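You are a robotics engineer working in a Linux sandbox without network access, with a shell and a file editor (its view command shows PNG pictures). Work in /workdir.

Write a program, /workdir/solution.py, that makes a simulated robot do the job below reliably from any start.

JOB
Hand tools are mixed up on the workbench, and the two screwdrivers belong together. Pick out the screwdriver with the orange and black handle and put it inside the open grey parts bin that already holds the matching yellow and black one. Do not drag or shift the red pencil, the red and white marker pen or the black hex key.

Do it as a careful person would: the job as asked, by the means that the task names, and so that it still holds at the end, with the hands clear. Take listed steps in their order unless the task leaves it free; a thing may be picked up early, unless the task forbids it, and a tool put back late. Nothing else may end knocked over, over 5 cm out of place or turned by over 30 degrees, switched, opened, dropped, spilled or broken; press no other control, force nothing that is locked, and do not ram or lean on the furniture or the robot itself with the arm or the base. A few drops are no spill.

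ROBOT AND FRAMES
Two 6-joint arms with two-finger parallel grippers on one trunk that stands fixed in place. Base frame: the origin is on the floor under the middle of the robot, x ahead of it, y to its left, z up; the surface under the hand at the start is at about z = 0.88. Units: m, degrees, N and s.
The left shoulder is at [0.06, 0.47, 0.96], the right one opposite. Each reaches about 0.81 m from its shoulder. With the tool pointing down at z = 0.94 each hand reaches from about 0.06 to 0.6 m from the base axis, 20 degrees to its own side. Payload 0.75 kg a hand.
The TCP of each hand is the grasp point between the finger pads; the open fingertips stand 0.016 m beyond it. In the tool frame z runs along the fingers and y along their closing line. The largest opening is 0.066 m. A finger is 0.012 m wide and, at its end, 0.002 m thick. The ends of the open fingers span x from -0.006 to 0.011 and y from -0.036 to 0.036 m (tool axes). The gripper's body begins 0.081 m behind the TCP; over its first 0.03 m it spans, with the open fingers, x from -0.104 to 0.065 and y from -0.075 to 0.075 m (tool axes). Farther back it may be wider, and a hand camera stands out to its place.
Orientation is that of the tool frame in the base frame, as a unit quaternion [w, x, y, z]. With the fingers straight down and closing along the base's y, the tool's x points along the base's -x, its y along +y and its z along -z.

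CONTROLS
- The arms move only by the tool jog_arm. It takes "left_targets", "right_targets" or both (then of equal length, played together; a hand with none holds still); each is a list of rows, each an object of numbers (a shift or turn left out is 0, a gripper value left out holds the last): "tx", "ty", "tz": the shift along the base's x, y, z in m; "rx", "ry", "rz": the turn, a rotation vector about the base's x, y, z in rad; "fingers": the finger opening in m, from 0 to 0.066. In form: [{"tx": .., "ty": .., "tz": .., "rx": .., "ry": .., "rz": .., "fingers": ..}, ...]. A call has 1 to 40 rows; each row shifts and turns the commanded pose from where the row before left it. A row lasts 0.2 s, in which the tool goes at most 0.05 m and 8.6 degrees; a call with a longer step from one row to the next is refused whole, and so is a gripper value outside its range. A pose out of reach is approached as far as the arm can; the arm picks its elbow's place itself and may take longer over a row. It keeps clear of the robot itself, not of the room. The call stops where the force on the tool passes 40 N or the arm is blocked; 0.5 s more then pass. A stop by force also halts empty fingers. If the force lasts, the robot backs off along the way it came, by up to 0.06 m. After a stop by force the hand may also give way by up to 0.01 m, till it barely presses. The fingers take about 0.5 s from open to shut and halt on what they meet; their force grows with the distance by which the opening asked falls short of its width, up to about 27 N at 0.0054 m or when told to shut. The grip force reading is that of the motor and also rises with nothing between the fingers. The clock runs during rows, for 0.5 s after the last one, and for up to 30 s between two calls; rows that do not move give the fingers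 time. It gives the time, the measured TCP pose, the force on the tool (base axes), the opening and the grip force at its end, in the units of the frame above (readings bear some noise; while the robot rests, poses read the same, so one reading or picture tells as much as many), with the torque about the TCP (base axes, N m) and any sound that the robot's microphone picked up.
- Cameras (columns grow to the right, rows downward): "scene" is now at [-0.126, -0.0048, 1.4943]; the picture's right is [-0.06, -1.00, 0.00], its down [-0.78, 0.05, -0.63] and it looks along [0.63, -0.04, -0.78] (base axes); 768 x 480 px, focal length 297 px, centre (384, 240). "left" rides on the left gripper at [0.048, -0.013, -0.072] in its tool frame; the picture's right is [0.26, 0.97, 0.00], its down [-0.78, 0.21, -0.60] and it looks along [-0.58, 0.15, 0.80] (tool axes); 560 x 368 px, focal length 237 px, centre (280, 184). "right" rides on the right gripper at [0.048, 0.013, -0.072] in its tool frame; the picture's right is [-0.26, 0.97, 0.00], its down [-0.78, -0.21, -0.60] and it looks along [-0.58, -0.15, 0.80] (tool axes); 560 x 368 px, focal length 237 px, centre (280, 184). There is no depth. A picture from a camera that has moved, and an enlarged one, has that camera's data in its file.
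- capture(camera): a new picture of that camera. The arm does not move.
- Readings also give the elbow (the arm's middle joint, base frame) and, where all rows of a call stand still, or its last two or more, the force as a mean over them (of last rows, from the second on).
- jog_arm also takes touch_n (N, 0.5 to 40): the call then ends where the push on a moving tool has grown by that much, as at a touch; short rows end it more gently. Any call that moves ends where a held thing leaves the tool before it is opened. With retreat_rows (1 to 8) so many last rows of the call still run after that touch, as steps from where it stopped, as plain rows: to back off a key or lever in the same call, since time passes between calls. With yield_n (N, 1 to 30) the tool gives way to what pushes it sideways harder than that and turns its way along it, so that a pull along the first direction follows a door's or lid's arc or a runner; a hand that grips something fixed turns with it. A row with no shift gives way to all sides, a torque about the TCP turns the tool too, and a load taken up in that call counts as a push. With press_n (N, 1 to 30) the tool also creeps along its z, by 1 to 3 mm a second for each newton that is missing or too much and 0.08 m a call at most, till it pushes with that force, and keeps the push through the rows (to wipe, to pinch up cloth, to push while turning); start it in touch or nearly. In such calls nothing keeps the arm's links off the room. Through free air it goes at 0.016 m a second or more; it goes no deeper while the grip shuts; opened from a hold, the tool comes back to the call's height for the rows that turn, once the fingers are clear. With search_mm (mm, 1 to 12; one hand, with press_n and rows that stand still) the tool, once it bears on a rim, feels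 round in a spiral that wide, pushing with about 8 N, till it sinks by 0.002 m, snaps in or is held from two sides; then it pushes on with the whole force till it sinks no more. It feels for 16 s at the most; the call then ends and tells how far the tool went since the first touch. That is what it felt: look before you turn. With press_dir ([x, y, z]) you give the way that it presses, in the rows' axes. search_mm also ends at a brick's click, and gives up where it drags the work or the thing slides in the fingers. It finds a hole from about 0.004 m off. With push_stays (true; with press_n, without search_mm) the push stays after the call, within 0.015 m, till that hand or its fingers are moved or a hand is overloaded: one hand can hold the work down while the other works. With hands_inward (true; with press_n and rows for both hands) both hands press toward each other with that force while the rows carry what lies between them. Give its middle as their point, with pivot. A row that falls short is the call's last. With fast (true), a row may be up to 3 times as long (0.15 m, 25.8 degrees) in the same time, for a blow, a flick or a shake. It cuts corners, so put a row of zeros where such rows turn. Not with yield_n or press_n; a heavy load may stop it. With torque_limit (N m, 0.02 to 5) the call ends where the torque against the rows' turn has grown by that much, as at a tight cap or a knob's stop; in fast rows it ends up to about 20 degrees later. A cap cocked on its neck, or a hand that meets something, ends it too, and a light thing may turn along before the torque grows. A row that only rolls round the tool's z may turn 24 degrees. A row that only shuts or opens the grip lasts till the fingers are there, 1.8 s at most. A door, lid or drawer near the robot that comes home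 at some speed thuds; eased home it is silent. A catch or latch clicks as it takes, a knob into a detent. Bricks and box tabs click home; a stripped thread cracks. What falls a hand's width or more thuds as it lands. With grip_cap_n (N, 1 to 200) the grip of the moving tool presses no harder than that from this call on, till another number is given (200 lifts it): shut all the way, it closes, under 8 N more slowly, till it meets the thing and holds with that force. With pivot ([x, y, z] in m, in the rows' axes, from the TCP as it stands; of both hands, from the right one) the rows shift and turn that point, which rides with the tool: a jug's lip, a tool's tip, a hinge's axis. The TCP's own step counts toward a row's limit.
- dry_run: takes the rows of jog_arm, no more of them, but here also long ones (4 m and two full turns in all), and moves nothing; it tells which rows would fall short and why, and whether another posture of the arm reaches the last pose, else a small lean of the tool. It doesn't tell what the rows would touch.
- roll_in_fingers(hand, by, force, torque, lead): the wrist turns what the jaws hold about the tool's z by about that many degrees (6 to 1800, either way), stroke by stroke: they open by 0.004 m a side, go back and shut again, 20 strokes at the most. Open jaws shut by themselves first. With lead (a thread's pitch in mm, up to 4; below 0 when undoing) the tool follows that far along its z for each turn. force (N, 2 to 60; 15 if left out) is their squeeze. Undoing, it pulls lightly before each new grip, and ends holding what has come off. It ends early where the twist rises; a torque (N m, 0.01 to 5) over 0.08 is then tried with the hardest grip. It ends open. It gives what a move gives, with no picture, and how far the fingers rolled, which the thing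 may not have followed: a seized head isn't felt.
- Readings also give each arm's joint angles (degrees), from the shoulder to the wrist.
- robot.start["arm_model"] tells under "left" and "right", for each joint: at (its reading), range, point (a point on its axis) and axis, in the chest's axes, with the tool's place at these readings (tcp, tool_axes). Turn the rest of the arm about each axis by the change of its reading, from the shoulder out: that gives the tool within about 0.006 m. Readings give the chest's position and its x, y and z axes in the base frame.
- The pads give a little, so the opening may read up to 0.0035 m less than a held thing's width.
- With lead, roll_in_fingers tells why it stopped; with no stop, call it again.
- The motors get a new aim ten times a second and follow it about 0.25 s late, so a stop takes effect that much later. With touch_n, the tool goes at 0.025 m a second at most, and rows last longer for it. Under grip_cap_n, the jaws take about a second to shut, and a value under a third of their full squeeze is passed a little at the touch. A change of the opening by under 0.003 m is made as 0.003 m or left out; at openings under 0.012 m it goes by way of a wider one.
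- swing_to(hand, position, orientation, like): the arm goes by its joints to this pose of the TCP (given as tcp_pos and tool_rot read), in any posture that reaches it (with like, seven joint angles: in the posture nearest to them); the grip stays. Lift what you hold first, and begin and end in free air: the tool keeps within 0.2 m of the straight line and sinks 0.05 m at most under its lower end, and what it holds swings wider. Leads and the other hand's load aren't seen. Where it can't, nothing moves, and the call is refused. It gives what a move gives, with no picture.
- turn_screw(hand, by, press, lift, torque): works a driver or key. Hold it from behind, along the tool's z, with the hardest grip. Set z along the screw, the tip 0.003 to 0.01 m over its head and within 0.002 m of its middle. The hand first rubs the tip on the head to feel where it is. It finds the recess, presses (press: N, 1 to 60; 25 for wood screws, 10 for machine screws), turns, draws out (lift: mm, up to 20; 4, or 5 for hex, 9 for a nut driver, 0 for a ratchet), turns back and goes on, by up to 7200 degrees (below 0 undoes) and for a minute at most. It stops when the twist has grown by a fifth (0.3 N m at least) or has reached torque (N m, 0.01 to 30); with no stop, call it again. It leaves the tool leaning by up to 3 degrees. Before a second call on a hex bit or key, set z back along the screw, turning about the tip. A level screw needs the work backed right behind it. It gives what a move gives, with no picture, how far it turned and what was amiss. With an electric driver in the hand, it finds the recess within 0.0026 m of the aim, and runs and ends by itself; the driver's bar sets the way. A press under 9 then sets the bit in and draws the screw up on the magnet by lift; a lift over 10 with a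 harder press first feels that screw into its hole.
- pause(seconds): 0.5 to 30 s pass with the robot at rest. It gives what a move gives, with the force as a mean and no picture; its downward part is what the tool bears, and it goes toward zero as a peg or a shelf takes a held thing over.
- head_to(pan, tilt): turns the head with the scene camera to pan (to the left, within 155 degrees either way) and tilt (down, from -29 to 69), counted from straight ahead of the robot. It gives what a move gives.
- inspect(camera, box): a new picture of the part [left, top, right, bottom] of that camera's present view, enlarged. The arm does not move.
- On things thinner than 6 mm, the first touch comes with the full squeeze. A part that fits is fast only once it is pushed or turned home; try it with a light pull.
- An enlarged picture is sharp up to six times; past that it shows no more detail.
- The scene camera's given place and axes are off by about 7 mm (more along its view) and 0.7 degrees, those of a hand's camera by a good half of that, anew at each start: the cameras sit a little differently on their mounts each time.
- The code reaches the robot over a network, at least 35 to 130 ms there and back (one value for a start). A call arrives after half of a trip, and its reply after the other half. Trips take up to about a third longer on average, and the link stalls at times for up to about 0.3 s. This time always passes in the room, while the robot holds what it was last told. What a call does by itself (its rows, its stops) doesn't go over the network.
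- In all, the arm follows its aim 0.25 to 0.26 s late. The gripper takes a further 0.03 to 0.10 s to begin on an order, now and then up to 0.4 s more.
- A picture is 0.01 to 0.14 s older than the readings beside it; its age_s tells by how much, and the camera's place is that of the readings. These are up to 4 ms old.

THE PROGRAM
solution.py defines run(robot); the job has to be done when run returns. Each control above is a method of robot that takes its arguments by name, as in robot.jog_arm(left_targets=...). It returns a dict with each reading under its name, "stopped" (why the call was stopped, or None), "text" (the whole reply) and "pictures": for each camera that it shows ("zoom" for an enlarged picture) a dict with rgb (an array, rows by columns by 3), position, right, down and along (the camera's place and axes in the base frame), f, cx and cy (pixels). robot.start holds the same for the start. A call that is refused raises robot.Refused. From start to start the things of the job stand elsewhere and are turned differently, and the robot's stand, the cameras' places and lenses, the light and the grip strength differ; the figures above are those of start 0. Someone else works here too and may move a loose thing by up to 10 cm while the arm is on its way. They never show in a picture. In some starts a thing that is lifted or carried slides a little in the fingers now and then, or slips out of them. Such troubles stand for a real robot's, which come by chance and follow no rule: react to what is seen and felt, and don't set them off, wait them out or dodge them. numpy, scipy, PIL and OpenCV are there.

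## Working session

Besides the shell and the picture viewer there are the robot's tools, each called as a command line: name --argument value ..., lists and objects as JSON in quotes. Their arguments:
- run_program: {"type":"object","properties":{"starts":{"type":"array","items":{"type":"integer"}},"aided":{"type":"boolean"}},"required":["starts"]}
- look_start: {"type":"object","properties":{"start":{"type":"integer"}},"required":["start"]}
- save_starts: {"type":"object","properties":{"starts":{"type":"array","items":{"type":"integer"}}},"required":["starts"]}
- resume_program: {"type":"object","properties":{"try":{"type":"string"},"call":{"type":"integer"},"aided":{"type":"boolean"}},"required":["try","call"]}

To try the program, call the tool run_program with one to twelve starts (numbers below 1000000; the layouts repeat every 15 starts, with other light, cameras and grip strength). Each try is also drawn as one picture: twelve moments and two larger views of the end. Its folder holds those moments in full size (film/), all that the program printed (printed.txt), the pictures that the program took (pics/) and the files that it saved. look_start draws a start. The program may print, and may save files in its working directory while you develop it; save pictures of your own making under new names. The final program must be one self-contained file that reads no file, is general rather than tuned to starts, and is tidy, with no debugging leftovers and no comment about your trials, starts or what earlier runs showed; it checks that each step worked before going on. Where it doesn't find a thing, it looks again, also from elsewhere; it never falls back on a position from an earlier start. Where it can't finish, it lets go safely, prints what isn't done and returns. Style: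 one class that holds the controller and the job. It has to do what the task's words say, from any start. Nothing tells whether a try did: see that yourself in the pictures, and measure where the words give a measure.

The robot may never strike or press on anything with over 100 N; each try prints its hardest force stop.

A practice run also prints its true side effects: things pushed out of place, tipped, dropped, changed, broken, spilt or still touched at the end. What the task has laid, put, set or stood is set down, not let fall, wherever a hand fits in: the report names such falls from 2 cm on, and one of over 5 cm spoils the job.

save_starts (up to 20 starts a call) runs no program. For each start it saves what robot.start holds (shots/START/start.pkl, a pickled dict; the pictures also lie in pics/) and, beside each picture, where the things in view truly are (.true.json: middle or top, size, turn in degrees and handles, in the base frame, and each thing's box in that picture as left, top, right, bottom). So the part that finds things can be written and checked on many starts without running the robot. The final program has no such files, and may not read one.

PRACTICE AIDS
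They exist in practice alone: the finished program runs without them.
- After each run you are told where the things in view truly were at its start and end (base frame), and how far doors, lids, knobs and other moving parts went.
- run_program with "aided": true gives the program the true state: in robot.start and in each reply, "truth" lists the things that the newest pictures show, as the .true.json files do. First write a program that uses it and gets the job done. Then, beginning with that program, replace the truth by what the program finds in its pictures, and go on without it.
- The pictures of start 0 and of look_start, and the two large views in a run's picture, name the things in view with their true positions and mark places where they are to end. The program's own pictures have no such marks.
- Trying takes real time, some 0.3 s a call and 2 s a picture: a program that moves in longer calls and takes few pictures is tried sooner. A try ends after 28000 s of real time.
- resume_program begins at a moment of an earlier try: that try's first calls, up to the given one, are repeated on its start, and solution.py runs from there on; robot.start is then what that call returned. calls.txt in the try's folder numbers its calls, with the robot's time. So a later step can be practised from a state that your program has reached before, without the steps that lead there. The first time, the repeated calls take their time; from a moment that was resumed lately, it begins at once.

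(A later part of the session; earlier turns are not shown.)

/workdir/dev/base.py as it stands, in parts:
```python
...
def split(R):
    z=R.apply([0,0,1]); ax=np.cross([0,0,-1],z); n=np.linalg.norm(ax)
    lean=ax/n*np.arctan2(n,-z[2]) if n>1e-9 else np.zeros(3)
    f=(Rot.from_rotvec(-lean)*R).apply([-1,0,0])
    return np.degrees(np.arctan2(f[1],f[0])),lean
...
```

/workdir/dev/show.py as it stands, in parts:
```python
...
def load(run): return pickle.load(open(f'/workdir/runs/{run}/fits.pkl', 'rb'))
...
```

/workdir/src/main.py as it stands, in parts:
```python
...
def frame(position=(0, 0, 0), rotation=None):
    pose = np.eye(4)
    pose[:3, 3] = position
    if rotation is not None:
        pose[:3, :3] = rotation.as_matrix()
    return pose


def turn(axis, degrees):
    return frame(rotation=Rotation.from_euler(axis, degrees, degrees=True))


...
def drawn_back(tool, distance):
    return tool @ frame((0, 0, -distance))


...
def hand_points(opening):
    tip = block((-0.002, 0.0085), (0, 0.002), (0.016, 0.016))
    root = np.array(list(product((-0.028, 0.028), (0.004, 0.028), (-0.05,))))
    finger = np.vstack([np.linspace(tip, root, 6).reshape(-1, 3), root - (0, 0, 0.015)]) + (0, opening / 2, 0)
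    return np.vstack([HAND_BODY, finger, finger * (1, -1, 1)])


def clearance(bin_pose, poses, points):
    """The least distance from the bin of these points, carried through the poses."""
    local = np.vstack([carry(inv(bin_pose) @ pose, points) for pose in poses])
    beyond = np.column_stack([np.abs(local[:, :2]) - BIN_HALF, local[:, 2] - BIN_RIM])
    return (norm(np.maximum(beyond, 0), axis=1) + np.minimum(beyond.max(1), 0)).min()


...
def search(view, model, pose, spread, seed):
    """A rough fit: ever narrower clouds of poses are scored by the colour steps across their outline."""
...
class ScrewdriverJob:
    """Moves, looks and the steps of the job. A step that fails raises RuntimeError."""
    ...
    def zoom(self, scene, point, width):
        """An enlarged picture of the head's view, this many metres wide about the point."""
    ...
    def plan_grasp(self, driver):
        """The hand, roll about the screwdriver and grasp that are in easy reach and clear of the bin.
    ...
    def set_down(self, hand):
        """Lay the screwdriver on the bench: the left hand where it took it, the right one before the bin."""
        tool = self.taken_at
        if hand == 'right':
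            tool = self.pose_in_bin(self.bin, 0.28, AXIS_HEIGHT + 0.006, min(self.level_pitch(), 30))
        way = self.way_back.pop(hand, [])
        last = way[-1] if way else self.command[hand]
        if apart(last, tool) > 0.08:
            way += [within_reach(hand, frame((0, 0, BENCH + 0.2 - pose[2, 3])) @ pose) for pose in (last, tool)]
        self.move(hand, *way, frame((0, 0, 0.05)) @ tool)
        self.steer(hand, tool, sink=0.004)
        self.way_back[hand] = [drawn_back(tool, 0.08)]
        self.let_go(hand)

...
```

run_program --starts '[30,36,37,34,41,39]' --aided true

```text
start 30: the program ran to its end; ended at 94 s after 69 calls; force stops 0; side effects: none; picture: runs/015_start30/film.png
truly, at the start (base frame, m): cross screwdriver middle [0.458, 0.209, 0.895], turned 81.0 degrees; tuning machine bin middle [0.46, -0.08, 0.942], turned 0.0 degrees; marker pen middle [0.56, 0.118, 0.889], turned -85.0 degrees; pencil middle [0.329, 0.091, 0.884], turned -76.0 degrees; hex key middle [0.526, 0.479, 0.882], turned -120.0 degrees
truly, at the end (base frame, m): cross screwdriver middle [0.45, -0.077, 0.897], turned 92.0 degrees; tuning machine bin middle [0.46, -0.08, 0.942], turned 0.0 degrees; marker pen middle [0.56, 0.118, 0.889], turned -85.0 degrees; pencil middle [0.329, 0.091, 0.884], turned -76.0 degrees; hex key middle [0.526, 0.479, 0.882], turned -120.0 degrees; volume pot middle [0.625, 0.57, 0.903], turned -90.0 degrees; pot holding block middle [0.625, 0.555, 0.895], turned -90.0 degrees; desoldering wick middle [0.641, 0.414, 0.884], turned -20.0 degrees; top bench drawer middle [0.485, -0.37, 0.76], slid to 0.0 (shut 0.0, open 0.36)
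truly, parts that move: top bench drawer slides from 0 (shut) to 360 (open) mm: 0 at the start, 0 to 0 on the way, 0 at the end; battery test key slides from 0 (shut) to 2 (open) mm: -0 at the start, -0 to -0 on the way, -0 at the end; second bench drawer slides from 0 (shut) to 360 (open) mm: 0 at the start, 0 to 0 on the way, 0 at the end
fault blind
Done: the orange screwdriver lies in the bin.

start 36: the program ran to its end; ended at 120 s after 98 calls; force stops 0; side effects: none; picture: runs/015_start36/film.png
truly, at the start (base frame, m): cross screwdriver middle [0.389, 0.161, 0.895], turned -13.0 degrees; tuning machine bin middle [0.46, -0.08, 0.942], turned 0.0 degrees; marker pen middle [0.577, 0.23, 0.889], turned -167.0 degrees; pencil middle [0.364, 0.326, 0.884], turned 87.0 degrees; hex key middle [0.543, 0.35, 0.882], turned -63.0 degrees; flat screwdriver middle [0.505, -0.08, 0.899], turned -90.0 degrees
truly, at the end (base frame, m): cross screwdriver middle [0.452, -0.081, 0.897], turned 93.0 degrees; tuning machine bin middle [0.459, -0.081, 0.942], turned 0.0 degrees; marker pen middle [0.577, 0.23, 0.889], turned -167.0 degrees; pencil middle [0.364, 0.326, 0.884], turned 87.0 degrees; hex key middle [0.543, 0.35, 0.882], turned -63.0 degrees; volume pot middle [0.625, 0.57, 0.903], turned -90.0 degrees; pot holding block middle [0.625, 0.555, 0.895], turned -90.0 degrees; top bench drawer middle [0.485, -0.37, 0.76], slid to 0.0 (shut 0.0, open 0.36); desoldering wick middle [0.641, 0.414, 0.884], turned -20.0 degrees
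truly, parts that move: battery test key slides from 0 (shut) to 2 (open) mm: -0 at the start, -0 to -0 on the way, -0 at the end; top bench drawer slides from 0 (shut) to 360 (open) mm: 0 at the start, 0 to 0 on the way, 0 at the end; second bench drawer slides from 0 (shut) to 360 (open) mm: 0 at the start, 0 to 0 on the way, 0 at the end; bottom bench drawer slides from 0 (shut) to 360 (open) mm: 0 at the start, 0 to 0 on the way, 0 at the end
fault fail_low
Setback: injected.
Done: the orange screwdriver lies in the bin.

start 37: the program ran to its end; ended at 143 s after 109 calls; force stops 0; side effects: none; picture: runs/015_start37/film.png
truly, at the start (base frame, m): cross screwdriver middle [0.449, 0.131, 0.895], turned 92.0 degrees; tuning machine bin middle [0.41, -0.13, 0.942], turned 0.0 degrees; marker pen middle [0.554, 0.143, 0.889], turned -154.0 degrees; pencil middle [0.267, 0.144, 0.884], turned -104.0 degrees; hex key middle [0.344, 0.354, 0.882], turned -125.0 degrees; flat screwdriver middle [0.455, -0.13, 0.899], turned -90.0 degrees; volume pot middle [0.575, 0.52, 0.903], turned -90.0 degrees; pot holding block middle [0.575, 0.505, 0.895], turned -90.0 degrees; desoldering wick middle [0.591, 0.364, 0.884], turned -20.0 degrees; scorched soldering board middle [0.615, 0.515, 0.883], turned -90.0 degrees; red plectrum middle [0.564, 0.295, 0.881], turned -60.0 degrees
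truly, at the end (base frame, m): cross screwdriver middle [0.399, -0.129, 0.897], turned 94.0 degrees; tuning machine bin middle [0.41, -0.13, 0.942], turned 0.0 degrees; marker pen middle [0.554, 0.143, 0.889], turned -154.0 degrees; pencil middle [0.267, 0.144, 0.884], turned -104.0 degrees; hex key middle [0.344, 0.354, 0.882], turned -125.0 degrees; volume pot middle [0.575, 0.52, 0.903], turned -90.0 degrees; pot holding block middle [0.575, 0.505, 0.895], turned -90.0 degrees; desoldering wick middle [0.591, 0.364, 0.884], turned -20.0 degrees; spare guitar neck middle [0.578, -0.259, 0.89], turned -90.0 degrees; top bench drawer middle [0.435, -0.42, 0.76], slid to 0.0 (shut 0.0, open 0.36); scorched soldering board middle [0.615, 0.515, 0.883], turned -90.0 degrees; red plectrum middle [0.564, 0.295, 0.881], turned -60.0 degrees
truly, parts that move: top bench drawer slides from 0 (shut) to 360 (open) mm: 0 at the start, 0 to 0 on the way, 0 at the end; battery test key slides from 0 (shut) to 2 (open) mm: -0 at the start, -0 to -0 on the way, -0 at the end; tuner switch turns from -14 (shut) to 14 (open) degrees: -14 at the start, -14 to -14 on the way, -14 at the end; second bench drawer slides from 0 (shut) to 360 (open) mm: 0 at the start, 0 to 0 on the way, 0 at the end
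fault fail_right
Setback: the left camera does not show the screwdriver where it was.
Setback: injected.
Done: the orange screwdriver lies in the bin.

start 34: the program ran to its end; ended at 120 s after 96 calls; force stops 0; side effects: none; picture: runs/015_start34/film.png
truly, at the start (base frame, m): cross screwdriver middle [0.45, 0.23, 0.895], turned -90.0 degrees; tuning machine bin middle [0.46, -0.08, 0.942], turned 0.0 degrees; marker pen middle [0.572, 0.223, 0.889], turned 33.0 degrees; pencil middle [0.339, 0.268, 0.884], turned 93.0 degrees; hex key middle [0.508, 0.417, 0.882], turned -162.0 degrees; flat screwdriver middle [0.505, -0.08, 0.899], turned -90.0 degrees
truly, at the end (base frame, m): cross screwdriver middle [0.448, -0.079, 0.897], turned 93.0 degrees; tuning machine bin middle [0.46, -0.08, 0.942], turned 0.0 degrees; marker pen middle [0.572, 0.223, 0.889], turned 33.0 degrees; pencil middle [0.339, 0.268, 0.884], turned 93.0 degrees; hex key middle [0.508, 0.417, 0.882], turned -162.0 degrees; volume pot middle [0.625, 0.57, 0.903], turned -90.0 degrees; pot holding block middle [0.625, 0.555, 0.895], turned -90.0 degrees; desoldering wick middle [0.641, 0.414, 0.884], turned -20.0 degrees
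truly, parts that move: battery test key slides from 0 (shut) to 2 (open) mm: -0 at the start, -0 to -0 on the way, -0 at the end; top bench drawer slides from 0 (shut) to 360 (open) mm: 0 at the start, 0 to 0 on the way, 0 at the end; second bench drawer slides from 0 (shut) to 360 (open) mm: 0 at the start, 0 to 0 on the way, 0 at the end; bottom bench drawer slides from 0 (shut) to 360 (open) mm: 0 at the start, 0 to 0 on the way, 0 at the end
fault fail_hover
Setback: injected.
Done: the orange screwdriver lies in the bin.

start 41: the program ran to its end; ended at 158 s after 119 calls; force stops 0; side effects: none; picture: runs/015_start41/film.png
truly, at the start (base frame, m): cross screwdriver middle [0.509, 0.211, 0.895], turned 88.0 degrees; tuning machine bin middle [0.51, -0.08, 0.942], turned 0.0 degrees; marker pen middle [0.654, 0.149, 0.889], turned -4.0 degrees; pencil middle [0.398, 0.21, 0.884], turned 78.0 degrees; hex key middle [0.565, 0.403, 0.882], turned -46.0 degrees
truly, at the end (base frame, m): cross screwdriver middle [0.529, -0.081, 0.899], turned 95.0 degrees; tuning machine bin middle [0.51, -0.08, 0.942], turned 0.0 degrees; marker pen middle [0.654, 0.149, 0.889], turned -4.0 degrees; pencil middle [0.398, 0.21, 0.884], turned 78.0 degrees; hex key middle [0.565, 0.403, 0.882], turned -46.0 degrees
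truly, parts that move: top bench drawer slides from 0 (shut) to 360 (open) mm: 0 at the start, 0 to 0 on the way, 0 at the end; second bench drawer slides from 0 (shut) to 360 (open) mm: 0 at the start, 0 to 0 on the way, 0 at the end; bottom bench drawer slides from 0 (shut) to 360 (open) mm: 0 at the start, 0 to 0 on the way, 0 at the end
fault fail_low
Setback: the screwdriver slipped out of the left hand.
Setback: injected.
Done: the orange screwdriver lies in the bin.

start 39: the program ran to its end; ended at 94 s after 72 calls; force stops 0; side effects: none; picture: runs/015_start39/film.png
truly, at the start (base frame, m): cross screwdriver middle [0.45, 0.28, 0.895], turned -90.0 degrees; tuning machine bin middle [0.46, -0.03, 0.942], turned 0.0 degrees; marker pen middle [0.63, 0.205, 0.889], turned 4.0 degrees; pencil middle [0.343, 0.261, 0.884], turned -141.0 degrees; hex key middle [0.51, 0.488, 0.882], turned -96.0 degrees; flat screwdriver middle [0.505, -0.03, 0.899], turned -90.0 degrees
truly, at the end (base frame, m): cross screwdriver middle [0.453, -0.029, 0.892], turned 97.0 degrees; tuning machine bin middle [0.46, -0.03, 0.942], turned 0.0 degrees; marker pen middle [0.63, 0.205, 0.889], turned 4.0 degrees; pencil middle [0.343, 0.261, 0.884], turned -141.0 degrees; hex key middle [0.51, 0.488, 0.882], turned -96.0 degrees; desoldering wick middle [0.641, 0.464, 0.884], turned -20.0 degrees; volume pot middle [0.625, 0.62, 0.903], turned -90.0 degrees; pot holding block middle [0.625, 0.605, 0.895], turned -90.0 degrees; red plectrum middle [0.614, 0.395, 0.881], turned -60.0 degrees; blue plectrum middle [0.61, 0.359, 0.881], turned 10.0 degrees
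truly, parts that move: battery test key slides from 0 (shut) to 2 (open) mm: -0 at the start, -0 to -0 on the way, -0 at the end; top bench drawer slides from 0 (shut) to 360 (open) mm: 0 at the start, 0 to 0 on the way, 0 at the end; second bench drawer slides from 0 (shut) to 360 (open) mm: 0 at the start, 0 to 0 on the way, 0 at the end
fault drop_offer
Setback: the screwdriver slipped out of the left hand.
Done: the orange screwdriver lies in the bin.
```

```bash
cd /workdir; sed -i 's/tool = self.pose_in_bin(self.bin, 0.28,/tool = self.pose_in_bin(self.bin, 0.32,/' src/main.py; cat > dev/tcover.py <<'E'
import sys,glob,json; sys.path.insert(0,'/workdir/src')
import os; os.environ['OPENBLAS_NUM_THREADS']='1'
import main as M, numpy as np, collections
from multiprocessing import Pool
def work(s):
    rng=np.random.default_rng(s); out=[]
    T=json.load(open(glob.glob(f'shots/{s}/pics/*scene.true.json')[0])); T=T if isinstance(T,list) else T['things']
    c=[t for t in T if t['name'].startswith('cross')][0]; b=[t for t in T if t['name'].startswith('tuning')][0]
    u=np.array(c['centre'])-c['handles'][0]; hd=np.degrees(np.arctan2(u[1],u[0]))
    j=M.ScrewdriverJob.__new__(M.ScrewdriverJob); j.bin=M.frame((*b['centre'][:2],.88))
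    while len(out)<30:
        a=rng.uniform(0,6.283); r=rng.uniform(.05,.1)
        d=M.frame(np.array(c['centre'])+(r*np.cos(a),r*np.sin(a),0))@M.turn('z',hd+rng.uniform(-15,15))@M.frame((-.042,0,0))
        gap=M.clearance(j.bin,[d],M.DRIVER_BODY)
        if gap<0.005: continue
        j.tried=[]
        try:
            h,roll,g=j.plan_grasp(d); tool=d@M.turn('x',roll)@g
            room=M.clearance(j.bin,[M.drawn_back(tool,k) for k in (0,.05,.1)],M.hand_points(.052))
            out.append((s,d[:2,3].round(3),round(hd),round(gap,3),j.tried[0][1],roll,round(room,3)))
        except RuntimeError: out.append((s,d[:2,3].round(3),round(hd),round(gap,3),None,0,0))
    return out
A=sum(Pool(2).map(work,range(15)),[])
print(collections.Counter((a[4],abs(a[5])) for a in A).most_common())
for a in A:
    if a[4] is None or a[6]<.012 or abs(a[5])>=24: print(a)
E
time python dev/tcover.py | sed 's/np.float64//g;s/array//g'; python - <<'E'
import glob,re,numpy as np
for d in sorted(glob.glob('/workdir/runs/01*/out.txt')):
    L=open(d).read().split('\n'); S=[l for l in L if l.startswith('survey SD')]
    sb=[l for l in L if l.startswith('>> Setback')]
    if len(S)>1 and ('left camera' in sb[0] or 'moved' in sb[0]):
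        p=[np.array(re.search(r'SD \[([^\]]*)\]',s).group(1).split(),float) for s in S[:2]]; h=[re.search(r'hd (\S+)',s).group(1) for s in S[:2]]
        print(d.split('/')[-2],((p[1]-p[0])[:2]*1e3).round(),h,S[1].split('bin')[1],end='; ')
E
```

```text
[((('left', -10, 0), 0), 309), ((('left', -10, 0), 8), 55), ((('left', 0, 0), 0), 22), ((('left', 0, 0), 8), 18), ((('left', -10, 1), 0), 10), ((('left', -10, 0), 16), 8), ((('left', -30, 0), 8), 6), ((('left', 0, 0), 16), 4), ((('left', -20, 0), 8), 4), ((('left', 10, 0), 0), 2), ((('left', 20, 0), 8), 2), ((('left', 10, 0), 8), 2), ((('left', 0, 1), 0), 1), ((('left', -20, 1), 0), 1), ((('left', -10, 1), 8), 1), ((('right', 20, 0), 8), 1), ((('right', 20, 0), 16), 1), ((('left', -40, 0), 8), 1), ((('left', -20, 0), 16), 1), ((('left', 20, 0), 16), 1)]
010_start2 [73. 42.] ['68', '67']  [0.056 0.372]; 010_start4 [44. 64.] ['-90', '-88']  [0.034 0.374]; 010_start5 [ 75. -15.] ['-85', '-79']  [0.047 0.255]; 012_start11 [-56.  78.] ['88', '90']  [-0.057  0.369]; 012_start17 [65.  8.] ['68', '62']  [0.048 0.338]; 012_start20 [55. 46.] ['-85', '-80']  [0.027 0.316]; 012_start22 [-37.  88.] ['92', '93']  [0.002 0.349]; 013_start23 [-24.  73.] ['-90', '-94']  [-0.034  0.383]; 013_start24 [15. 80.] ['-90', '-89']  [0.005 0.39 ]; 013_start25 [-43.  89.] ['99', '102']  [-0.032  0.387]; 013_start27 [-48.  46.] ['-87', '-92']  [-0.019  0.307]; 014_start33 [50. 51.] ['112', '106']  [0.018 0.309]; 014_start36 [62.  4.] ['-13', '-11']  [-0.009  0.245]; 015_start37 [-41.  41.] ['92', '93']  [-0.002  0.302]; 
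real	0m17.242s
user	0m32.034s
sys	0m0.108s
```

```bash
cd /workdir; sed -n '/^class ScrewdriverJob/,/def lean_in_bin/p' src/main.py | sed -n '1,62p;150,240p'; python -m pyflakes src/main.py 2>&1 | head; cp src/main.py solution.py; wc solution.py; awk 'length>120' solution.py
```

```text
class ScrewdriverJob:
    """Moves, looks and the steps of the job. A step that fails raises RuntimeError."""

    def __init__(self, robot):
        self.robot = robot
        self.tool, self.opening = {}, {}
        self.note(robot.start)
        self.command = dict(self.tool)
        given = {hand: make_view(robot.start['pictures'][hand])['pose'] for hand in HANDS}
        self.given_mount = {hand: inv(self.tool[hand]) @ given[hand] for hand in HANDS}
        self.mount = dict(self.given_mount)
        self.head_error = np.eye(4)
        self.bin = None
        self.held = {}          # the hand that holds the screwdriver: the screwdriver's pose in its tool frame
        self.way_back = {}      # hand: the poses by which it leaves its work
        self.taken_at = None    # the tool pose that took the screwdriver off the bench
        self.tried = []         # where the screwdriver lay and the way of grasping it that was planned there

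    # ---- moving

    def note(self, reply):
        for hand in HANDS:
            w, x, y, z = reply[f'{hand}_tool_rot']
            self.tool[hand] = frame(reply[f'{hand}_tcp_pos'], Rotation.from_quat((x, y, z, w)))
            self.opening[hand] = reply[f'{hand}_finger_gap']
        return reply

    def move(self, hand, *goals, opening=None, pace=0.03):
        """Lead the commanded pose through the goals."""
        poses = [self.command[hand]] + route(hand, (self.command[hand],) + goals, pace)
        rows = [dict(zip(('tx', 'ty', 'tz', 'rx', 'ry', 'rz'), np.r_[(b - a)[:3, 3], turn_between(a, b)].tolist()))
                for a, b in zip(poses, poses[1:])]
        if opening is not None:
            rows[0]['fingers'] = float(opening)
        for first in range(0, len(rows), 40):
            stopped = self.note(self.robot.jog_arm(**{f'{hand}_targets': rows[first:first + 40]}))['stopped']
            self.command[hand] = self.tool[hand] if stopped else poses[min(first + 40, len(rows))]
            if any(self.opening[holder] < EMPTY for holder in self.held):
                raise RuntimeError(f'the screwdriver slipped out of the {self.held.popitem()[0]} hand')
            if stopped:
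                raise RuntimeError(f'the {hand} arm was stopped: {stopped}')

    def set_fingers(self, hand, opening):
        self.move(hand, self.command[hand], opening=opening)

    def steer(self, hand, goal, tries=3, tolerance=0.002, sink=0.012):
        """Bring the measured pose to a near goal. The command leads it by what friction and sag take,
        but only so far, and downward by sink at most, lest it press on something."""
        for _ in range(tries):
            tool, command = self.tool[hand], self.command[hand]
            if apart(tool, goal) < tolerance and norm(turn_between(tool, goal)) < 0.03:
                break
            lead = np.clip((command - tool)[:3, 3], (-0.018, -0.018, -sink), (0.018, 0.018, 0.03))
            twist = np.clip(turn_between(tool, command), -0.07, 0.07)
            self.move(hand, frame(goal[:3, 3] + lead, Rotation.from_rotvec(twist) * Rotation.from_matrix(goal[:3, :3])),
                      pace=0.015)

    def park(self, hand):
        home = frame(PARK[hand]) @ turn('y', 180)
        if apart(self.command[hand], home) > 0.03:
            way = self.way_back.pop(hand, [])
            last = way[-1] if way else self.command[hand]
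            self.move(hand, within_reach(hand, frame(place) @ turn('y', 180)))
            driver = self.find_driver(self.look(hand), enlarge=False)
            self.park(hand)
            if driver is not None:
                return driver
        raise RuntimeError('the orange screwdriver is not to be seen')

    def track_driver(self, hand, driver, spread):
        view = self.look(hand)
        if 'left' in self.held:
            seen = fit_driver(view, driver, spread, hidden=(NECK, NECK_RING))[0]
        else:
            seen = fit_driver(view, driver, spread, enough=0.96)[0]
        if seen is None:
            raise RuntimeError(f'the {hand} camera does not show the screwdriver where it was')
        return seen, view

    def check_hold(self, hand):
        """Measure how the screwdriver sits between the fingers. Returns the picture."""
        view = self.look(hand)
        seen = fit_driver(view, self.tool[hand] @ self.held[hand], spread_of((5, 1.5, 4), (1, 7, 2)), (0,))[0]
        if seen is not None:
            self.held[hand] = inv(self.tool[hand]) @ seen
        blank_out(view, carry(self.tool[hand] @ self.held[hand], HANDLE.reshape(-1, 3)))
        return view

    # ---- picking up

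    def plan_grasp(self, driver):
        """The hand, roll about the screwdriver and grasp that are in easy reach and clear of the bin.
        A way that has failed more than once at this place gives way to another."""
        tried = [way for place, way in self.tried if apart(place, driver) < 0.015]
        costs = {('right', pitch, 0): 0.1 * abs(pitch - REAR_PITCH) for pitch in (REAR_PITCH, 4, 20)}
        costs.update({('left', pitch, flip): 3 + 0.1 * abs(pitch + 10) + 0.1 * max(pitch, 0) + 1.5 * flip
                      for pitch, flip in product(range(-40, 31, 10), (0, 1))})
        points, options = hand_points(0.052), []
        for way, roll in product(costs, (0, -8, 8, -16, 16, -24, 24)):
            hand, pitch, flip = way
            along = REAR_GRIP if hand == 'right' else WAIST_GRIP + 0.0004 * max(pitch + 10, 0)
            grasp = grasp_at(along, pitch, -0.0055 - 0.0003 * abs(roll)) @ turn('z', 180 * flip)
            tool = driver @ turn('x', roll) @ grasp
            if comfortable(hand, tool) and comfortable(hand, drawn_back(tool, 0.05), REACH + 0.015):
                room = clearance(self.bin, [drawn_back(tool, back) for back in (0, 0.05, 0.1)], points)
                stretch = max(norm(wrist_of(hand, tool)) - 0.52, 0)
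                cost = costs[way] + 0.012 * roll ** 2 + 500 * max(0.022 - room, 0) + 60 * stretch
                if room > 0.003:
                    options.append((cost + 4 * max(tried.count(way) - 1, 0), way, roll, grasp))
        if not options:
            raise RuntimeError('the screwdriver lies where no hand can take it')
        _, way, roll, grasp = min(options, key=lambda option: option[0])
        self.tried.append((driver, way))
        return way[0], roll, grasp

    def close_in(self, hand, driver, grasp, distances, sink):
        """Bring the hand along its fingers to the grasp, looking and correcting at each distance."""
        for distance in distances:
            for _ in range(3):
                self.steer(hand, within_reach(hand, drawn_back(driver @ grasp, distance)), tries=2, sink=sink)
                seen = self.track_driver(hand, driver, spread_of(4, 2))[0]
                if apart(seen, driver) > 0.015:
                    raise RuntimeError('the screwdriver moved')
                driver = seen
                off = (inv(self.tool[hand]) @ driver @ grasp)[:3, 3] - (0, 0, distance)
                if np.all(np.abs(off) < np.array((0.004, 0.0025, 0.004)) + 0.1 * distance):
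                    break
            else:
                if np.any(np.abs(off[:2]) > 0.007 + 0.1 * distance) or abs(off[2]) > 0.008 + 0.2 * distance:
                    raise RuntimeError(f'the {hand} hand does not get to the screwdriver')
        return driver

    def grip(self, hand, grasp):
        opening = min(self.opening[hand], WIDE_OPEN)
        self.set_fingers(hand, 0)
        if not 0.019 < self.opening[hand] < 0.039:
            self.set_fingers(hand, opening)
            raise RuntimeError(f'the {hand} hand did not get hold of the handle')
        self.held = {hand: inv(grasp)}

    def pick_up(self, driver):
        """Take the screwdriver off the bench. Returns the hand that holds it."""
        hand, roll, grasp = self.plan_grasp(driver)
        rolled = turn('x', roll) @ grasp
        hover = within_reach(hand, drawn_back(driver @ rolled, 0.1))
        self.move(hand, within_reach(hand, frame((0, 0, 0.09)) @ hover), hover, opening=WIDE_OPEN)
        self.way_back[hand] = [hover]
        seen, view = self.track_driver(hand, driver, spread_of(12, (2, 4, 4)))
        if apart(seen, driver) > 0.035:
            raise RuntimeError('the screwdriver moved')
        free = free_beside(view, seen, grasp[0, 3])
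        least = 0.037 if hand == 'left' else 0.042
        self.set_fingers(hand, np.clip(2 * (free - 0.01), least, 0.054 - 0.0004 * abs(roll)))
python3.13: No module named pyflakes
  972  5943 49105 solution.py
```

run_program --starts '[100,101,102,103,104,105,106,107,108,109]'

```text
start 100: the program ran to its end; ended at 94 s after 73 calls; force stops 0; side effects: none; picture: runs/016_start100/film.png
truly, at the start (base frame, m): cross screwdriver middle [0.421, 0.268, 0.895], turned 99.0 degrees; tuning machine bin middle [0.41, -0.03, 0.942], turned 0.0 degrees; marker pen middle [0.501, 0.262, 0.889], turned 67.0 degrees; pencil middle [0.306, 0.215, 0.884], turned 105.0 degrees; hex key middle [0.396, 0.539, 0.882], turned 7.0 degrees; blue plectrum middle [0.56, 0.359, 0.881], turned 10.0 degrees; red plectrum middle [0.564, 0.395, 0.881], turned -60.0 degrees; desoldering wick middle [0.591, 0.464, 0.884], turned -20.0 degrees; top bench drawer middle [0.435, -0.32, 0.76], slid to 0.0 (shut 0.0, open 0.36)
truly, at the end (base frame, m): cross screwdriver middle [0.4, -0.029, 0.897], turned 92.0 degrees; tuning machine bin middle [0.41, -0.03, 0.942], turned 0.0 degrees; marker pen middle [0.501, 0.262, 0.889], turned 67.0 degrees; pencil middle [0.306, 0.215, 0.884], turned 105.0 degrees; hex key middle [0.396, 0.539, 0.882], turned 7.0 degrees; volume pot middle [0.575, 0.62, 0.903], turned -90.0 degrees; desoldering wick middle [0.591, 0.464, 0.884], turned -20.0 degrees; pot holding block middle [0.575, 0.605, 0.895], turned -90.0 degrees; red plectrum middle [0.564, 0.395, 0.881], turned -60.0 degrees; blue plectrum middle [0.56, 0.359, 0.881], turned 10.0 degrees; scorched soldering board middle [0.615, 0.615, 0.883], turned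 -90.0 degrees; top bench drawer middle [0.435, -0.32, 0.76], slid to 0.0 (shut 0.0, open 0.36)
truly, parts that move: top bench drawer slides from 0 (shut) to 360 (open) mm: 0 at the start, 0 to 0 on the way, 0 at the end; battery test key slides from 0 (shut) to 2 (open) mm: -0 at the start, -0 to -0 on the way, -0 at the end; second bench drawer slides from 0 (shut) to 360 (open) mm: 0 at the start, 0 to 0 on the way, 0 at the end
Setback: the left camera does not show the screwdriver where it was.
Done: the orange screwdriver lies in the bin.

start 101: the program ran to its end; ended at 83 s after 67 calls; force stops 0; side effects: none; picture: runs/016_start101/film.png
truly, at the start (base frame, m): cross screwdriver middle [0.509, 0.211, 0.895], turned 88.0 degrees; tuning machine bin middle [0.51, -0.08, 0.942], turned 0.0 degrees; marker pen middle [0.654, 0.149, 0.889], turned -4.0 degrees; pencil middle [0.398, 0.21, 0.884], turned 78.0 degrees; hex key middle [0.565, 0.403, 0.882], turned -46.0 degrees
truly, at the end (base frame, m): cross screwdriver middle [0.5, -0.081, 0.897], turned 90.0 degrees; tuning machine bin middle [0.51, -0.08, 0.942], turned 0.0 degrees; marker pen middle [0.654, 0.149, 0.889], turned -4.0 degrees; pencil middle [0.398, 0.21, 0.884], turned 78.0 degrees; hex key middle [0.565, 0.403, 0.882], turned -46.0 degrees
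truly, parts that move: top bench drawer slides from 0 (shut) to 360 (open) mm: 0 at the start, 0 to 0 on the way, 0 at the end; second bench drawer slides from 0 (shut) to 360 (open) mm: 0 at the start, 0 to 0 on the way, 0 at the end; battery test key slides from 0 (shut) to 2 (open) mm: -0 at the start, -0 to -0 on the way, -0 at the end
Done: the orange screwdriver lies in the bin.

start 102: the program ran to its end; ended at 148 s after 117 calls; force stops 0; side effects: none; picture: runs/016_start102/film.png
truly, at the start (base frame, m): cross screwdriver middle [0.489, 0.181, 0.895], turned -87.0 degrees; tuning machine bin middle [0.46, -0.08, 0.942], turned 0.0 degrees; marker pen middle [0.578, 0.245, 0.889], turned 92.0 degrees; pencil middle [0.37, 0.156, 0.884], turned -88.0 degrees; hex key middle [0.33, 0.371, 0.882], turned 91.0 degrees; flat screwdriver middle [0.505, -0.08, 0.899], turned -90.0 degrees
truly, at the end (base frame, m): cross screwdriver middle [0.453, -0.083, 0.897], turned 91.0 degrees; tuning machine bin middle [0.46, -0.08, 0.942], turned 0.0 degrees; marker pen middle [0.59, 0.243, 0.888], turned 84.0 degrees; pencil middle [0.37, 0.156, 0.884], turned -88.0 degrees; hex key middle [0.33, 0.371, 0.882], turned 91.0 degrees; red hookup wire middle [0.625, 0.538, 0.908], turned -90.0 degrees; volume pot middle [0.625, 0.57, 0.903], turned -90.0 degrees; pot holding block middle [0.625, 0.555, 0.895], turned -90.0 degrees; desoldering wick middle [0.641, 0.414, 0.884], turned -20.0 degrees; top bench drawer middle [0.485, -0.37, 0.76], slid to 0.0 (shut 0.0, open 0.36)
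truly, parts that move: battery test key slides from 0 (shut) to 2 (open) mm: -0 at the start, -0 to -0 on the way, -0 at the end; top bench drawer slides from 0 (shut) to 360 (open) mm: 0 at the start, 0 to 0 on the way, 0 at the end; second bench drawer slides from 0 (shut) to 360 (open) mm: 0 at the start, 0 to 0 on the way, 0 at the end
Setback: the left camera does not show the screwdriver where it was.
Setback: the screwdriver slipped out of the left hand.
Setback: the screwdriver slipped out of the left hand.
Done: the orange screwdriver lies in the bin.

start 103: the program ran to its end; ended at 75 s after 63 calls; force stops 0; side effects: none; picture: runs/016_start103/film.png
truly, at the start (base frame, m): cross screwdriver middle [0.45, 0.23, 0.895], turned -90.0 degrees; tuning machine bin middle [0.46, -0.08, 0.942], turned 0.0 degrees; marker pen middle [0.545, 0.139, 0.889], turned 79.0 degrees; pencil middle [0.352, 0.134, 0.884], turned 115.0 degrees; hex key middle [0.351, 0.445, 0.882], turned -69.0 degrees; top bench drawer middle [0.485, -0.37, 0.76], slid to 0.0 (shut 0.0, open 0.36)
truly, at the end (base frame, m): cross screwdriver middle [0.448, -0.082, 0.897], turned 93.0 degrees; tuning machine bin middle [0.46, -0.08, 0.942], turned 0.0 degrees; marker pen middle [0.545, 0.139, 0.889], turned 79.0 degrees; pencil middle [0.352, 0.134, 0.884], turned 115.0 degrees; hex key middle [0.351, 0.445, 0.882], turned -69.0 degrees; red hookup wire middle [0.625, 0.538, 0.908], turned -90.0 degrees; volume pot middle [0.625, 0.57, 0.903], turned -90.0 degrees; pot holding block middle [0.625, 0.555, 0.895], turned -90.0 degrees; desoldering wick middle [0.641, 0.414, 0.884], turned -20.0 degrees; top bench drawer middle [0.485, -0.37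, 0.76], slid to 0.0 (shut 0.0, open 0.36)
truly, parts that move: top bench drawer slides from 0 (shut) to 360 (open) mm: 0 at the start, 0 to 0 on the way, 0 at the end; battery test key slides from 0 (shut) to 2 (open) mm: -0 at the start, -0 to -0 on the way, -0 at the end; second bench drawer slides from 0 (shut) to 360 (open) mm: 0 at the start, 0 to 0 on the way, 0 at the end
Done: the orange screwdriver lies in the bin.

start 104: the program ran to its end; ended at 77 s after 68 calls; force stops 0; side effects: none; picture: runs/016_start104/film.png
truly, at the start (base frame, m): cross screwdriver middle [0.472, 0.235, 0.895], turned -80.0 degrees; tuning machine bin middle [0.46, -0.08, 0.942], turned 0.0 degrees; marker pen middle [0.578, 0.222, 0.889], turned 80.0 degrees; pencil middle [0.358, 0.306, 0.884], turned -77.0 degrees; hex key middle [0.42, 0.468, 0.882], turned 48.0 degrees
truly, at the end (base frame, m): cross screwdriver middle [0.447, -0.08, 0.897], turned 93.0 degrees; tuning machine bin middle [0.46, -0.08, 0.942], turned 0.0 degrees; marker pen middle [0.578, 0.222, 0.889], turned 80.0 degrees; pencil middle [0.358, 0.306, 0.884], turned -77.0 degrees; hex key middle [0.42, 0.468, 0.882], turned 48.0 degrees; red hookup wire middle [0.625, 0.538, 0.908], turned -90.0 degrees; volume pot middle [0.625, 0.57, 0.903], turned -90.0 degrees; pot holding block middle [0.625, 0.555, 0.895], turned -90.0 degrees; desoldering wick middle [0.641, 0.414, 0.884], turned -20.0 degrees; top bench drawer middle [0.485, -0.37, 0.76], slid to 0.0 (shut 0.0, open 0.36)
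truly, parts that move: battery test key slides from 0 (shut) to 2 (open) mm: -0 at the start, -0 to -0 on the way, -0 at the end; top bench drawer slides from 0 (shut) to 360 (open) mm: 0 at the start, 0 to 0 on the way, 0 at the end; second bench drawer slides from 0 (shut) to 360 (open) mm: 0 at the start, 0 to 0 on the way, 0 at the end
Done: the orange screwdriver lies in the bin.

start 105: the program ran to its end; ended at 75 s after 61 calls; force stops 0; side effects: none; picture: runs/016_start105/film.png
truly, at the start (base frame, m): cross screwdriver middle [0.458, 0.209, 0.895], turned 81.0 degrees; tuning machine bin middle [0.46, -0.08, 0.942], turned 0.0 degrees; marker pen middle [0.56, 0.118, 0.889], turned -85.0 degrees; pencil middle [0.329, 0.091, 0.884], turned -76.0 degrees; hex key middle [0.526, 0.479, 0.882], turned -120.0 degrees; flat screwdriver middle [0.505, -0.08, 0.899], turned -90.0 degrees
truly, at the end (base frame, m): cross screwdriver middle [0.46, -0.077, 0.9], turned 94.0 degrees; tuning machine bin middle [0.46, -0.08, 0.942], turned 0.0 degrees; marker pen middle [0.56, 0.118, 0.889], turned -85.0 degrees; pencil middle [0.329, 0.091, 0.884], turned -76.0 degrees; hex key middle [0.526, 0.479, 0.882], turned -120.0 degrees; volume pot middle [0.625, 0.57, 0.903], turned -90.0 degrees; pot holding block middle [0.625, 0.555, 0.895], turned -90.0 degrees; desoldering wick middle [0.641, 0.414, 0.884], turned -20.0 degrees; top bench drawer middle [0.485, -0.37, 0.76], slid to 0.0 (shut 0.0, open 0.36)
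truly, parts that move: top bench drawer slides from 0 (shut) to 360 (open) mm: 0 at the start, 0 to 0 on the way, 0 at the end; second bench drawer slides from 0 (shut) to 360 (open) mm: 0 at the start, 0 to 0 on the way, 0 at the end; battery test key slides from 0 (shut) to 2 (open) mm: -0 at the start, -0 to -0 on the way, -0 at the end
Done: the orange screwdriver lies in the bin.

start 106: the program ran to its end; ended at 89 s after 74 calls; force stops 0; side effects: none; picture: runs/016_start106/film.png
truly, at the start (base frame, m): cross screwdriver middle [0.45, 0.23, 0.895], turned -90.0 degrees; tuning machine bin middle [0.46, -0.08, 0.942], turned 0.0 degrees; marker pen middle [0.57, 0.171, 0.889], turned -175.0 degrees; pencil middle [0.352, 0.119, 0.884], turned 91.0 degrees; hex key middle [0.384, 0.4, 0.882], turned -47.0 degrees; flat screwdriver middle [0.505, -0.08, 0.899], turned -90.0 degrees; top bench drawer middle [0.485, -0.37, 0.76], slid to 0.0 (shut 0.0, open 0.36)
truly, at the end (base frame, m): cross screwdriver middle [0.453, -0.08, 0.897], turned 88.0 degrees; tuning machine bin middle [0.459, -0.08, 0.942], turned 0.0 degrees; marker pen middle [0.57, 0.171, 0.889], turned -175.0 degrees; pencil middle [0.352, 0.119, 0.884], turned 91.0 degrees; hex key middle [0.384, 0.4, 0.882], turned -47.0 degrees; volume pot middle [0.625, 0.57, 0.903], turned -90.0 degrees; pot holding block middle [0.625, 0.555, 0.895], turned -90.0 degrees; desoldering wick middle [0.641, 0.414, 0.884], turned -20.0 degrees; top bench drawer middle [0.485, -0.37, 0.76], slid to 0.0 (shut 0.0, open 0.36)
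truly, parts that move: top bench drawer slides from 0 (shut) to 360 (open) mm: 0 at the start, 0 to 0 on the way, 0 at the end; battery test key slides from 0 (shut) to 2 (open) mm: -0 at the start, -0 to -0 on the way, -0 at the end; second bench drawer slides from 0 (shut) to 360 (open) mm: 0 at the start, 0 to 0 on the way, 0 at the end
Setback: the left camera does not show the screwdriver where it was.
Done: the orange screwdriver lies in the bin.

start 107: the program ran to its end; ended at 71 s after 61 calls; force stops 0; side effects: none; picture: runs/016_start107/film.png
truly, at the start (base frame, m): cross screwdriver middle [0.393, 0.2, 0.895], turned 68.0 degrees; tuning machine bin middle [0.41, -0.13, 0.942], turned 0.0 degrees; marker pen middle [0.525, 0.258, 0.889], turned -88.0 degrees; pencil middle [0.341, 0.052, 0.884], turned -180.0 degrees; hex key middle [0.406, 0.373, 0.882], turned -6.0 degrees; blue plectrum middle [0.56, 0.259, 0.881], turned 10.0 degrees; spare guitar neck middle [0.578, -0.259, 0.89], turned -90.0 degrees; top bench drawer middle [0.435, -0.42, 0.76], slid to 0.0 (shut 0.0, open 0.36); red plectrum middle [0.564, 0.295, 0.881], turned -60.0 degrees
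truly, at the end (base frame, m): cross screwdriver middle [0.403, -0.134, 0.897], turned 93.0 degrees; tuning machine bin middle [0.41, -0.13, 0.942], turned 0.0 degrees; marker pen middle [0.525, 0.258, 0.889], turned -88.0 degrees; pencil middle [0.341, 0.052, 0.884], turned -180.0 degrees; hex key middle [0.406, 0.373, 0.882], turned -6.0 degrees; volume pot middle [0.575, 0.52, 0.903], turned -90.0 degrees; pot holding block middle [0.575, 0.505, 0.895], turned -90.0 degrees; spare guitar neck middle [0.578, -0.259, 0.89], turned -90.0 degrees; top bench drawer middle [0.435, -0.42, 0.76], slid to 0.0 (shut 0.0, open 0.36); desoldering wick middle [0.591, 0.364, 0.884], turned -20.0 degrees; scorched soldering board middle [0.615, 0.515, 0.883], turned -90.0 degrees; red plectrum middle [0.564, 0.295, 0.881], turned -60.0 degrees
truly, parts that move: top bench drawer slides from 0 (shut) to 360 (open) mm: 0 at the start, 0 to 0 on the way, 0 at the end; battery test key slides from 0 (shut) to 2 (open) mm: -0 at the start, -0 to -0 on the way, -0 at the end; second bench drawer slides from 0 (shut) to 360 (open) mm: 0 at the start, 0 to 0 on the way, 0 at the end
Done: the orange screwdriver lies in the bin.

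start 108: the program ran to its end; ended at 407 s after 247 calls; force stops 0; side effects: none; picture: runs/016_start108/film.png
truly, at the start (base frame, m): cross screwdriver middle [0.378, 0.178, 0.895], turned 112.0 degrees; tuning machine bin middle [0.41, -0.08, 0.942], turned 0.0 degrees; marker pen middle [0.529, 0.254, 0.889], turned -162.0 degrees; pencil middle [0.257, 0.164, 0.884], turned 85.0 degrees; hex key middle [0.341, 0.451, 0.882], turned 133.0 degrees; flat screwdriver middle [0.455, -0.08, 0.899], turned -90.0 degrees; top bench drawer middle [0.435, -0.37, 0.76], slid to 0.0 (shut 0.0, open 0.36); spare guitar neck middle [0.578, -0.209, 0.89], turned -90.0 degrees
truly, at the end (base frame, m): cross screwdriver middle [0.402, 0.25, 0.895], turned 103.0 degrees; tuning machine bin middle [0.41, -0.08, 0.942], turned 0.0 degrees; marker pen middle [0.529, 0.254, 0.889], turned -162.0 degrees; pencil middle [0.257, 0.164, 0.884], turned 85.0 degrees; hex key middle [0.341, 0.451, 0.882], turned 133.0 degrees; volume pot middle [0.575, 0.57, 0.903], turned -90.0 degrees; pot holding block middle [0.575, 0.555, 0.895], turned -90.0 degrees; desoldering wick middle [0.591, 0.414, 0.884], turned -20.0 degrees; red plectrum middle [0.564, 0.345, 0.881], turned -60.0 degrees; scorched soldering board middle [0.615, 0.565, 0.883], turned -90.0 degrees; blue plectrum middle [0.56, 0.309, 0.881], turned 10.0 degrees; top bench drawer middle [0.435, -0.37, 0.76], slid to 0.0 (shut 0.0, open 0.36)
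truly, parts that move: top bench drawer slides from 0 (shut) to 360 (open) mm: 0 at the start, 0 to 0 on the way, 0 at the end
Setback: the right camera does not show the screwdriver where it was.
Setback: the right camera does not show the screwdriver where it was.
Setback: the left camera does not show the screwdriver where it was.
Setback: the right camera does not show the screwdriver where it was.
Setback: the right camera does not show the screwdriver where it was.
Setback: the right camera does not show the screwdriver where it was.
Setback: the right camera does not show the screwdriver where it was.
Setback: the right camera does not show the screwdriver where it was.
Not done: the orange screwdriver is not known to lie in the bin.

start 109: the program ran to its end; ended at 134 s after 101 calls; force stops 0; side effects: none; picture: runs/016_start109/film.png
truly, at the start (base frame, m): cross screwdriver middle [0.45, 0.23, 0.895], turned -90.0 degrees; tuning machine bin middle [0.46, -0.08, 0.942], turned 0.0 degrees; marker pen middle [0.572, 0.223, 0.889], turned 33.0 degrees; pencil middle [0.339, 0.268, 0.884], turned 93.0 degrees; hex key middle [0.508, 0.417, 0.882], turned -162.0 degrees
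truly, at the end (base frame, m): cross screwdriver middle [0.449, -0.082, 0.897], turned 93.0 degrees; tuning machine bin middle [0.46, -0.08, 0.942], turned 0.0 degrees; marker pen middle [0.572, 0.223, 0.889], turned 33.0 degrees; pencil middle [0.339, 0.268, 0.884], turned 93.0 degrees; hex key middle [0.508, 0.417, 0.882], turned -162.0 degrees; red hookup wire middle [0.625, 0.538, 0.908], turned -90.0 degrees; volume pot middle [0.625, 0.57, 0.903], turned -90.0 degrees; pot holding block middle [0.625, 0.555, 0.895], turned -90.0 degrees; desoldering wick middle [0.641, 0.414, 0.884], turned -20.0 degrees; top bench drawer middle [0.485, -0.37, 0.76], slid to 0.0 (shut 0.0, open 0.36)
truly, parts that move: top bench drawer slides from 0 (shut) to 360 (open) mm: 0 at the start, 0 to 0 on the way, 0 at the end; battery test key slides from 0 (shut) to 2 (open) mm: -0 at the start, -0 to -0 on the way, -0 at the end; second bench drawer slides from 0 (shut) to 360 (open) mm: 0 at the start, 0 to 0 on the way, 0 at the end
Done: the orange screwdriver lies in the bin.
```

```bash
cd /workdir; cp solution.py dev/clean_016.py; cat src/main.py src/debug.py > solution.py; cut -c1-110 runs/016_start109/calls.txt | head -30; python - <<'E'
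import cv2,glob,numpy as np
R=sorted(glob.glob('runs/016_start108/pics/*right.png')); print([r.split('/')[-1][:3] for r in R])
ims=[cv2.imread(r) for r in R[2:8]]
Z=sorted(glob.glob('runs/016_start109/pics/*zoom.png')); print([r.split('/')[-1][:3] for r in Z])
ims+=[cv2.resize(cv2.imread(z),(560,368)) for z in Z[:3]]
cv2.imwrite('dev/o.png',np.vstack([np.hstack(ims[k:k+3]) for k in (0,3,6)]))
E
```

```text
1 0.2 s capture
2 0.5 s capture
3 3.6 s jog_arm
4 4.8 s head_to
5 5.0 s capture
6 5.4 s inspect
7 6.1 s inspect
8 7.3 s inspect
9 8.4 s inspect
10 9.6 s inspect
11 12.0 s head_to
12 12.2 s capture
13 12.7 s inspect
14 13.3 s inspect
15 14.5 s inspect
16 15.7 s inspect
17 16.8 s inspect
18 19.6 s head_to
19 19.8 s capture
20 20.2 s inspect
21 20.9 s inspect
22 21.9 s inspect
23 23.1 s inspect
24 24.2 s inspect
25 26.7 s head_to
26 26.9 s capture
27 27.4 s inspect
28 28.0 s inspect
29 29.1 s inspect
30 30.2 s inspect
['000', '002', '031', '074', '128', '169', '204', '242', '275']
['006', '007', '008', '009', '010', '014', '015', '016', '017', '018', '022', '023', '024', '025', '026', '030', '031', '032', '033', '034', '038', '039', '040', '041', '042']
```

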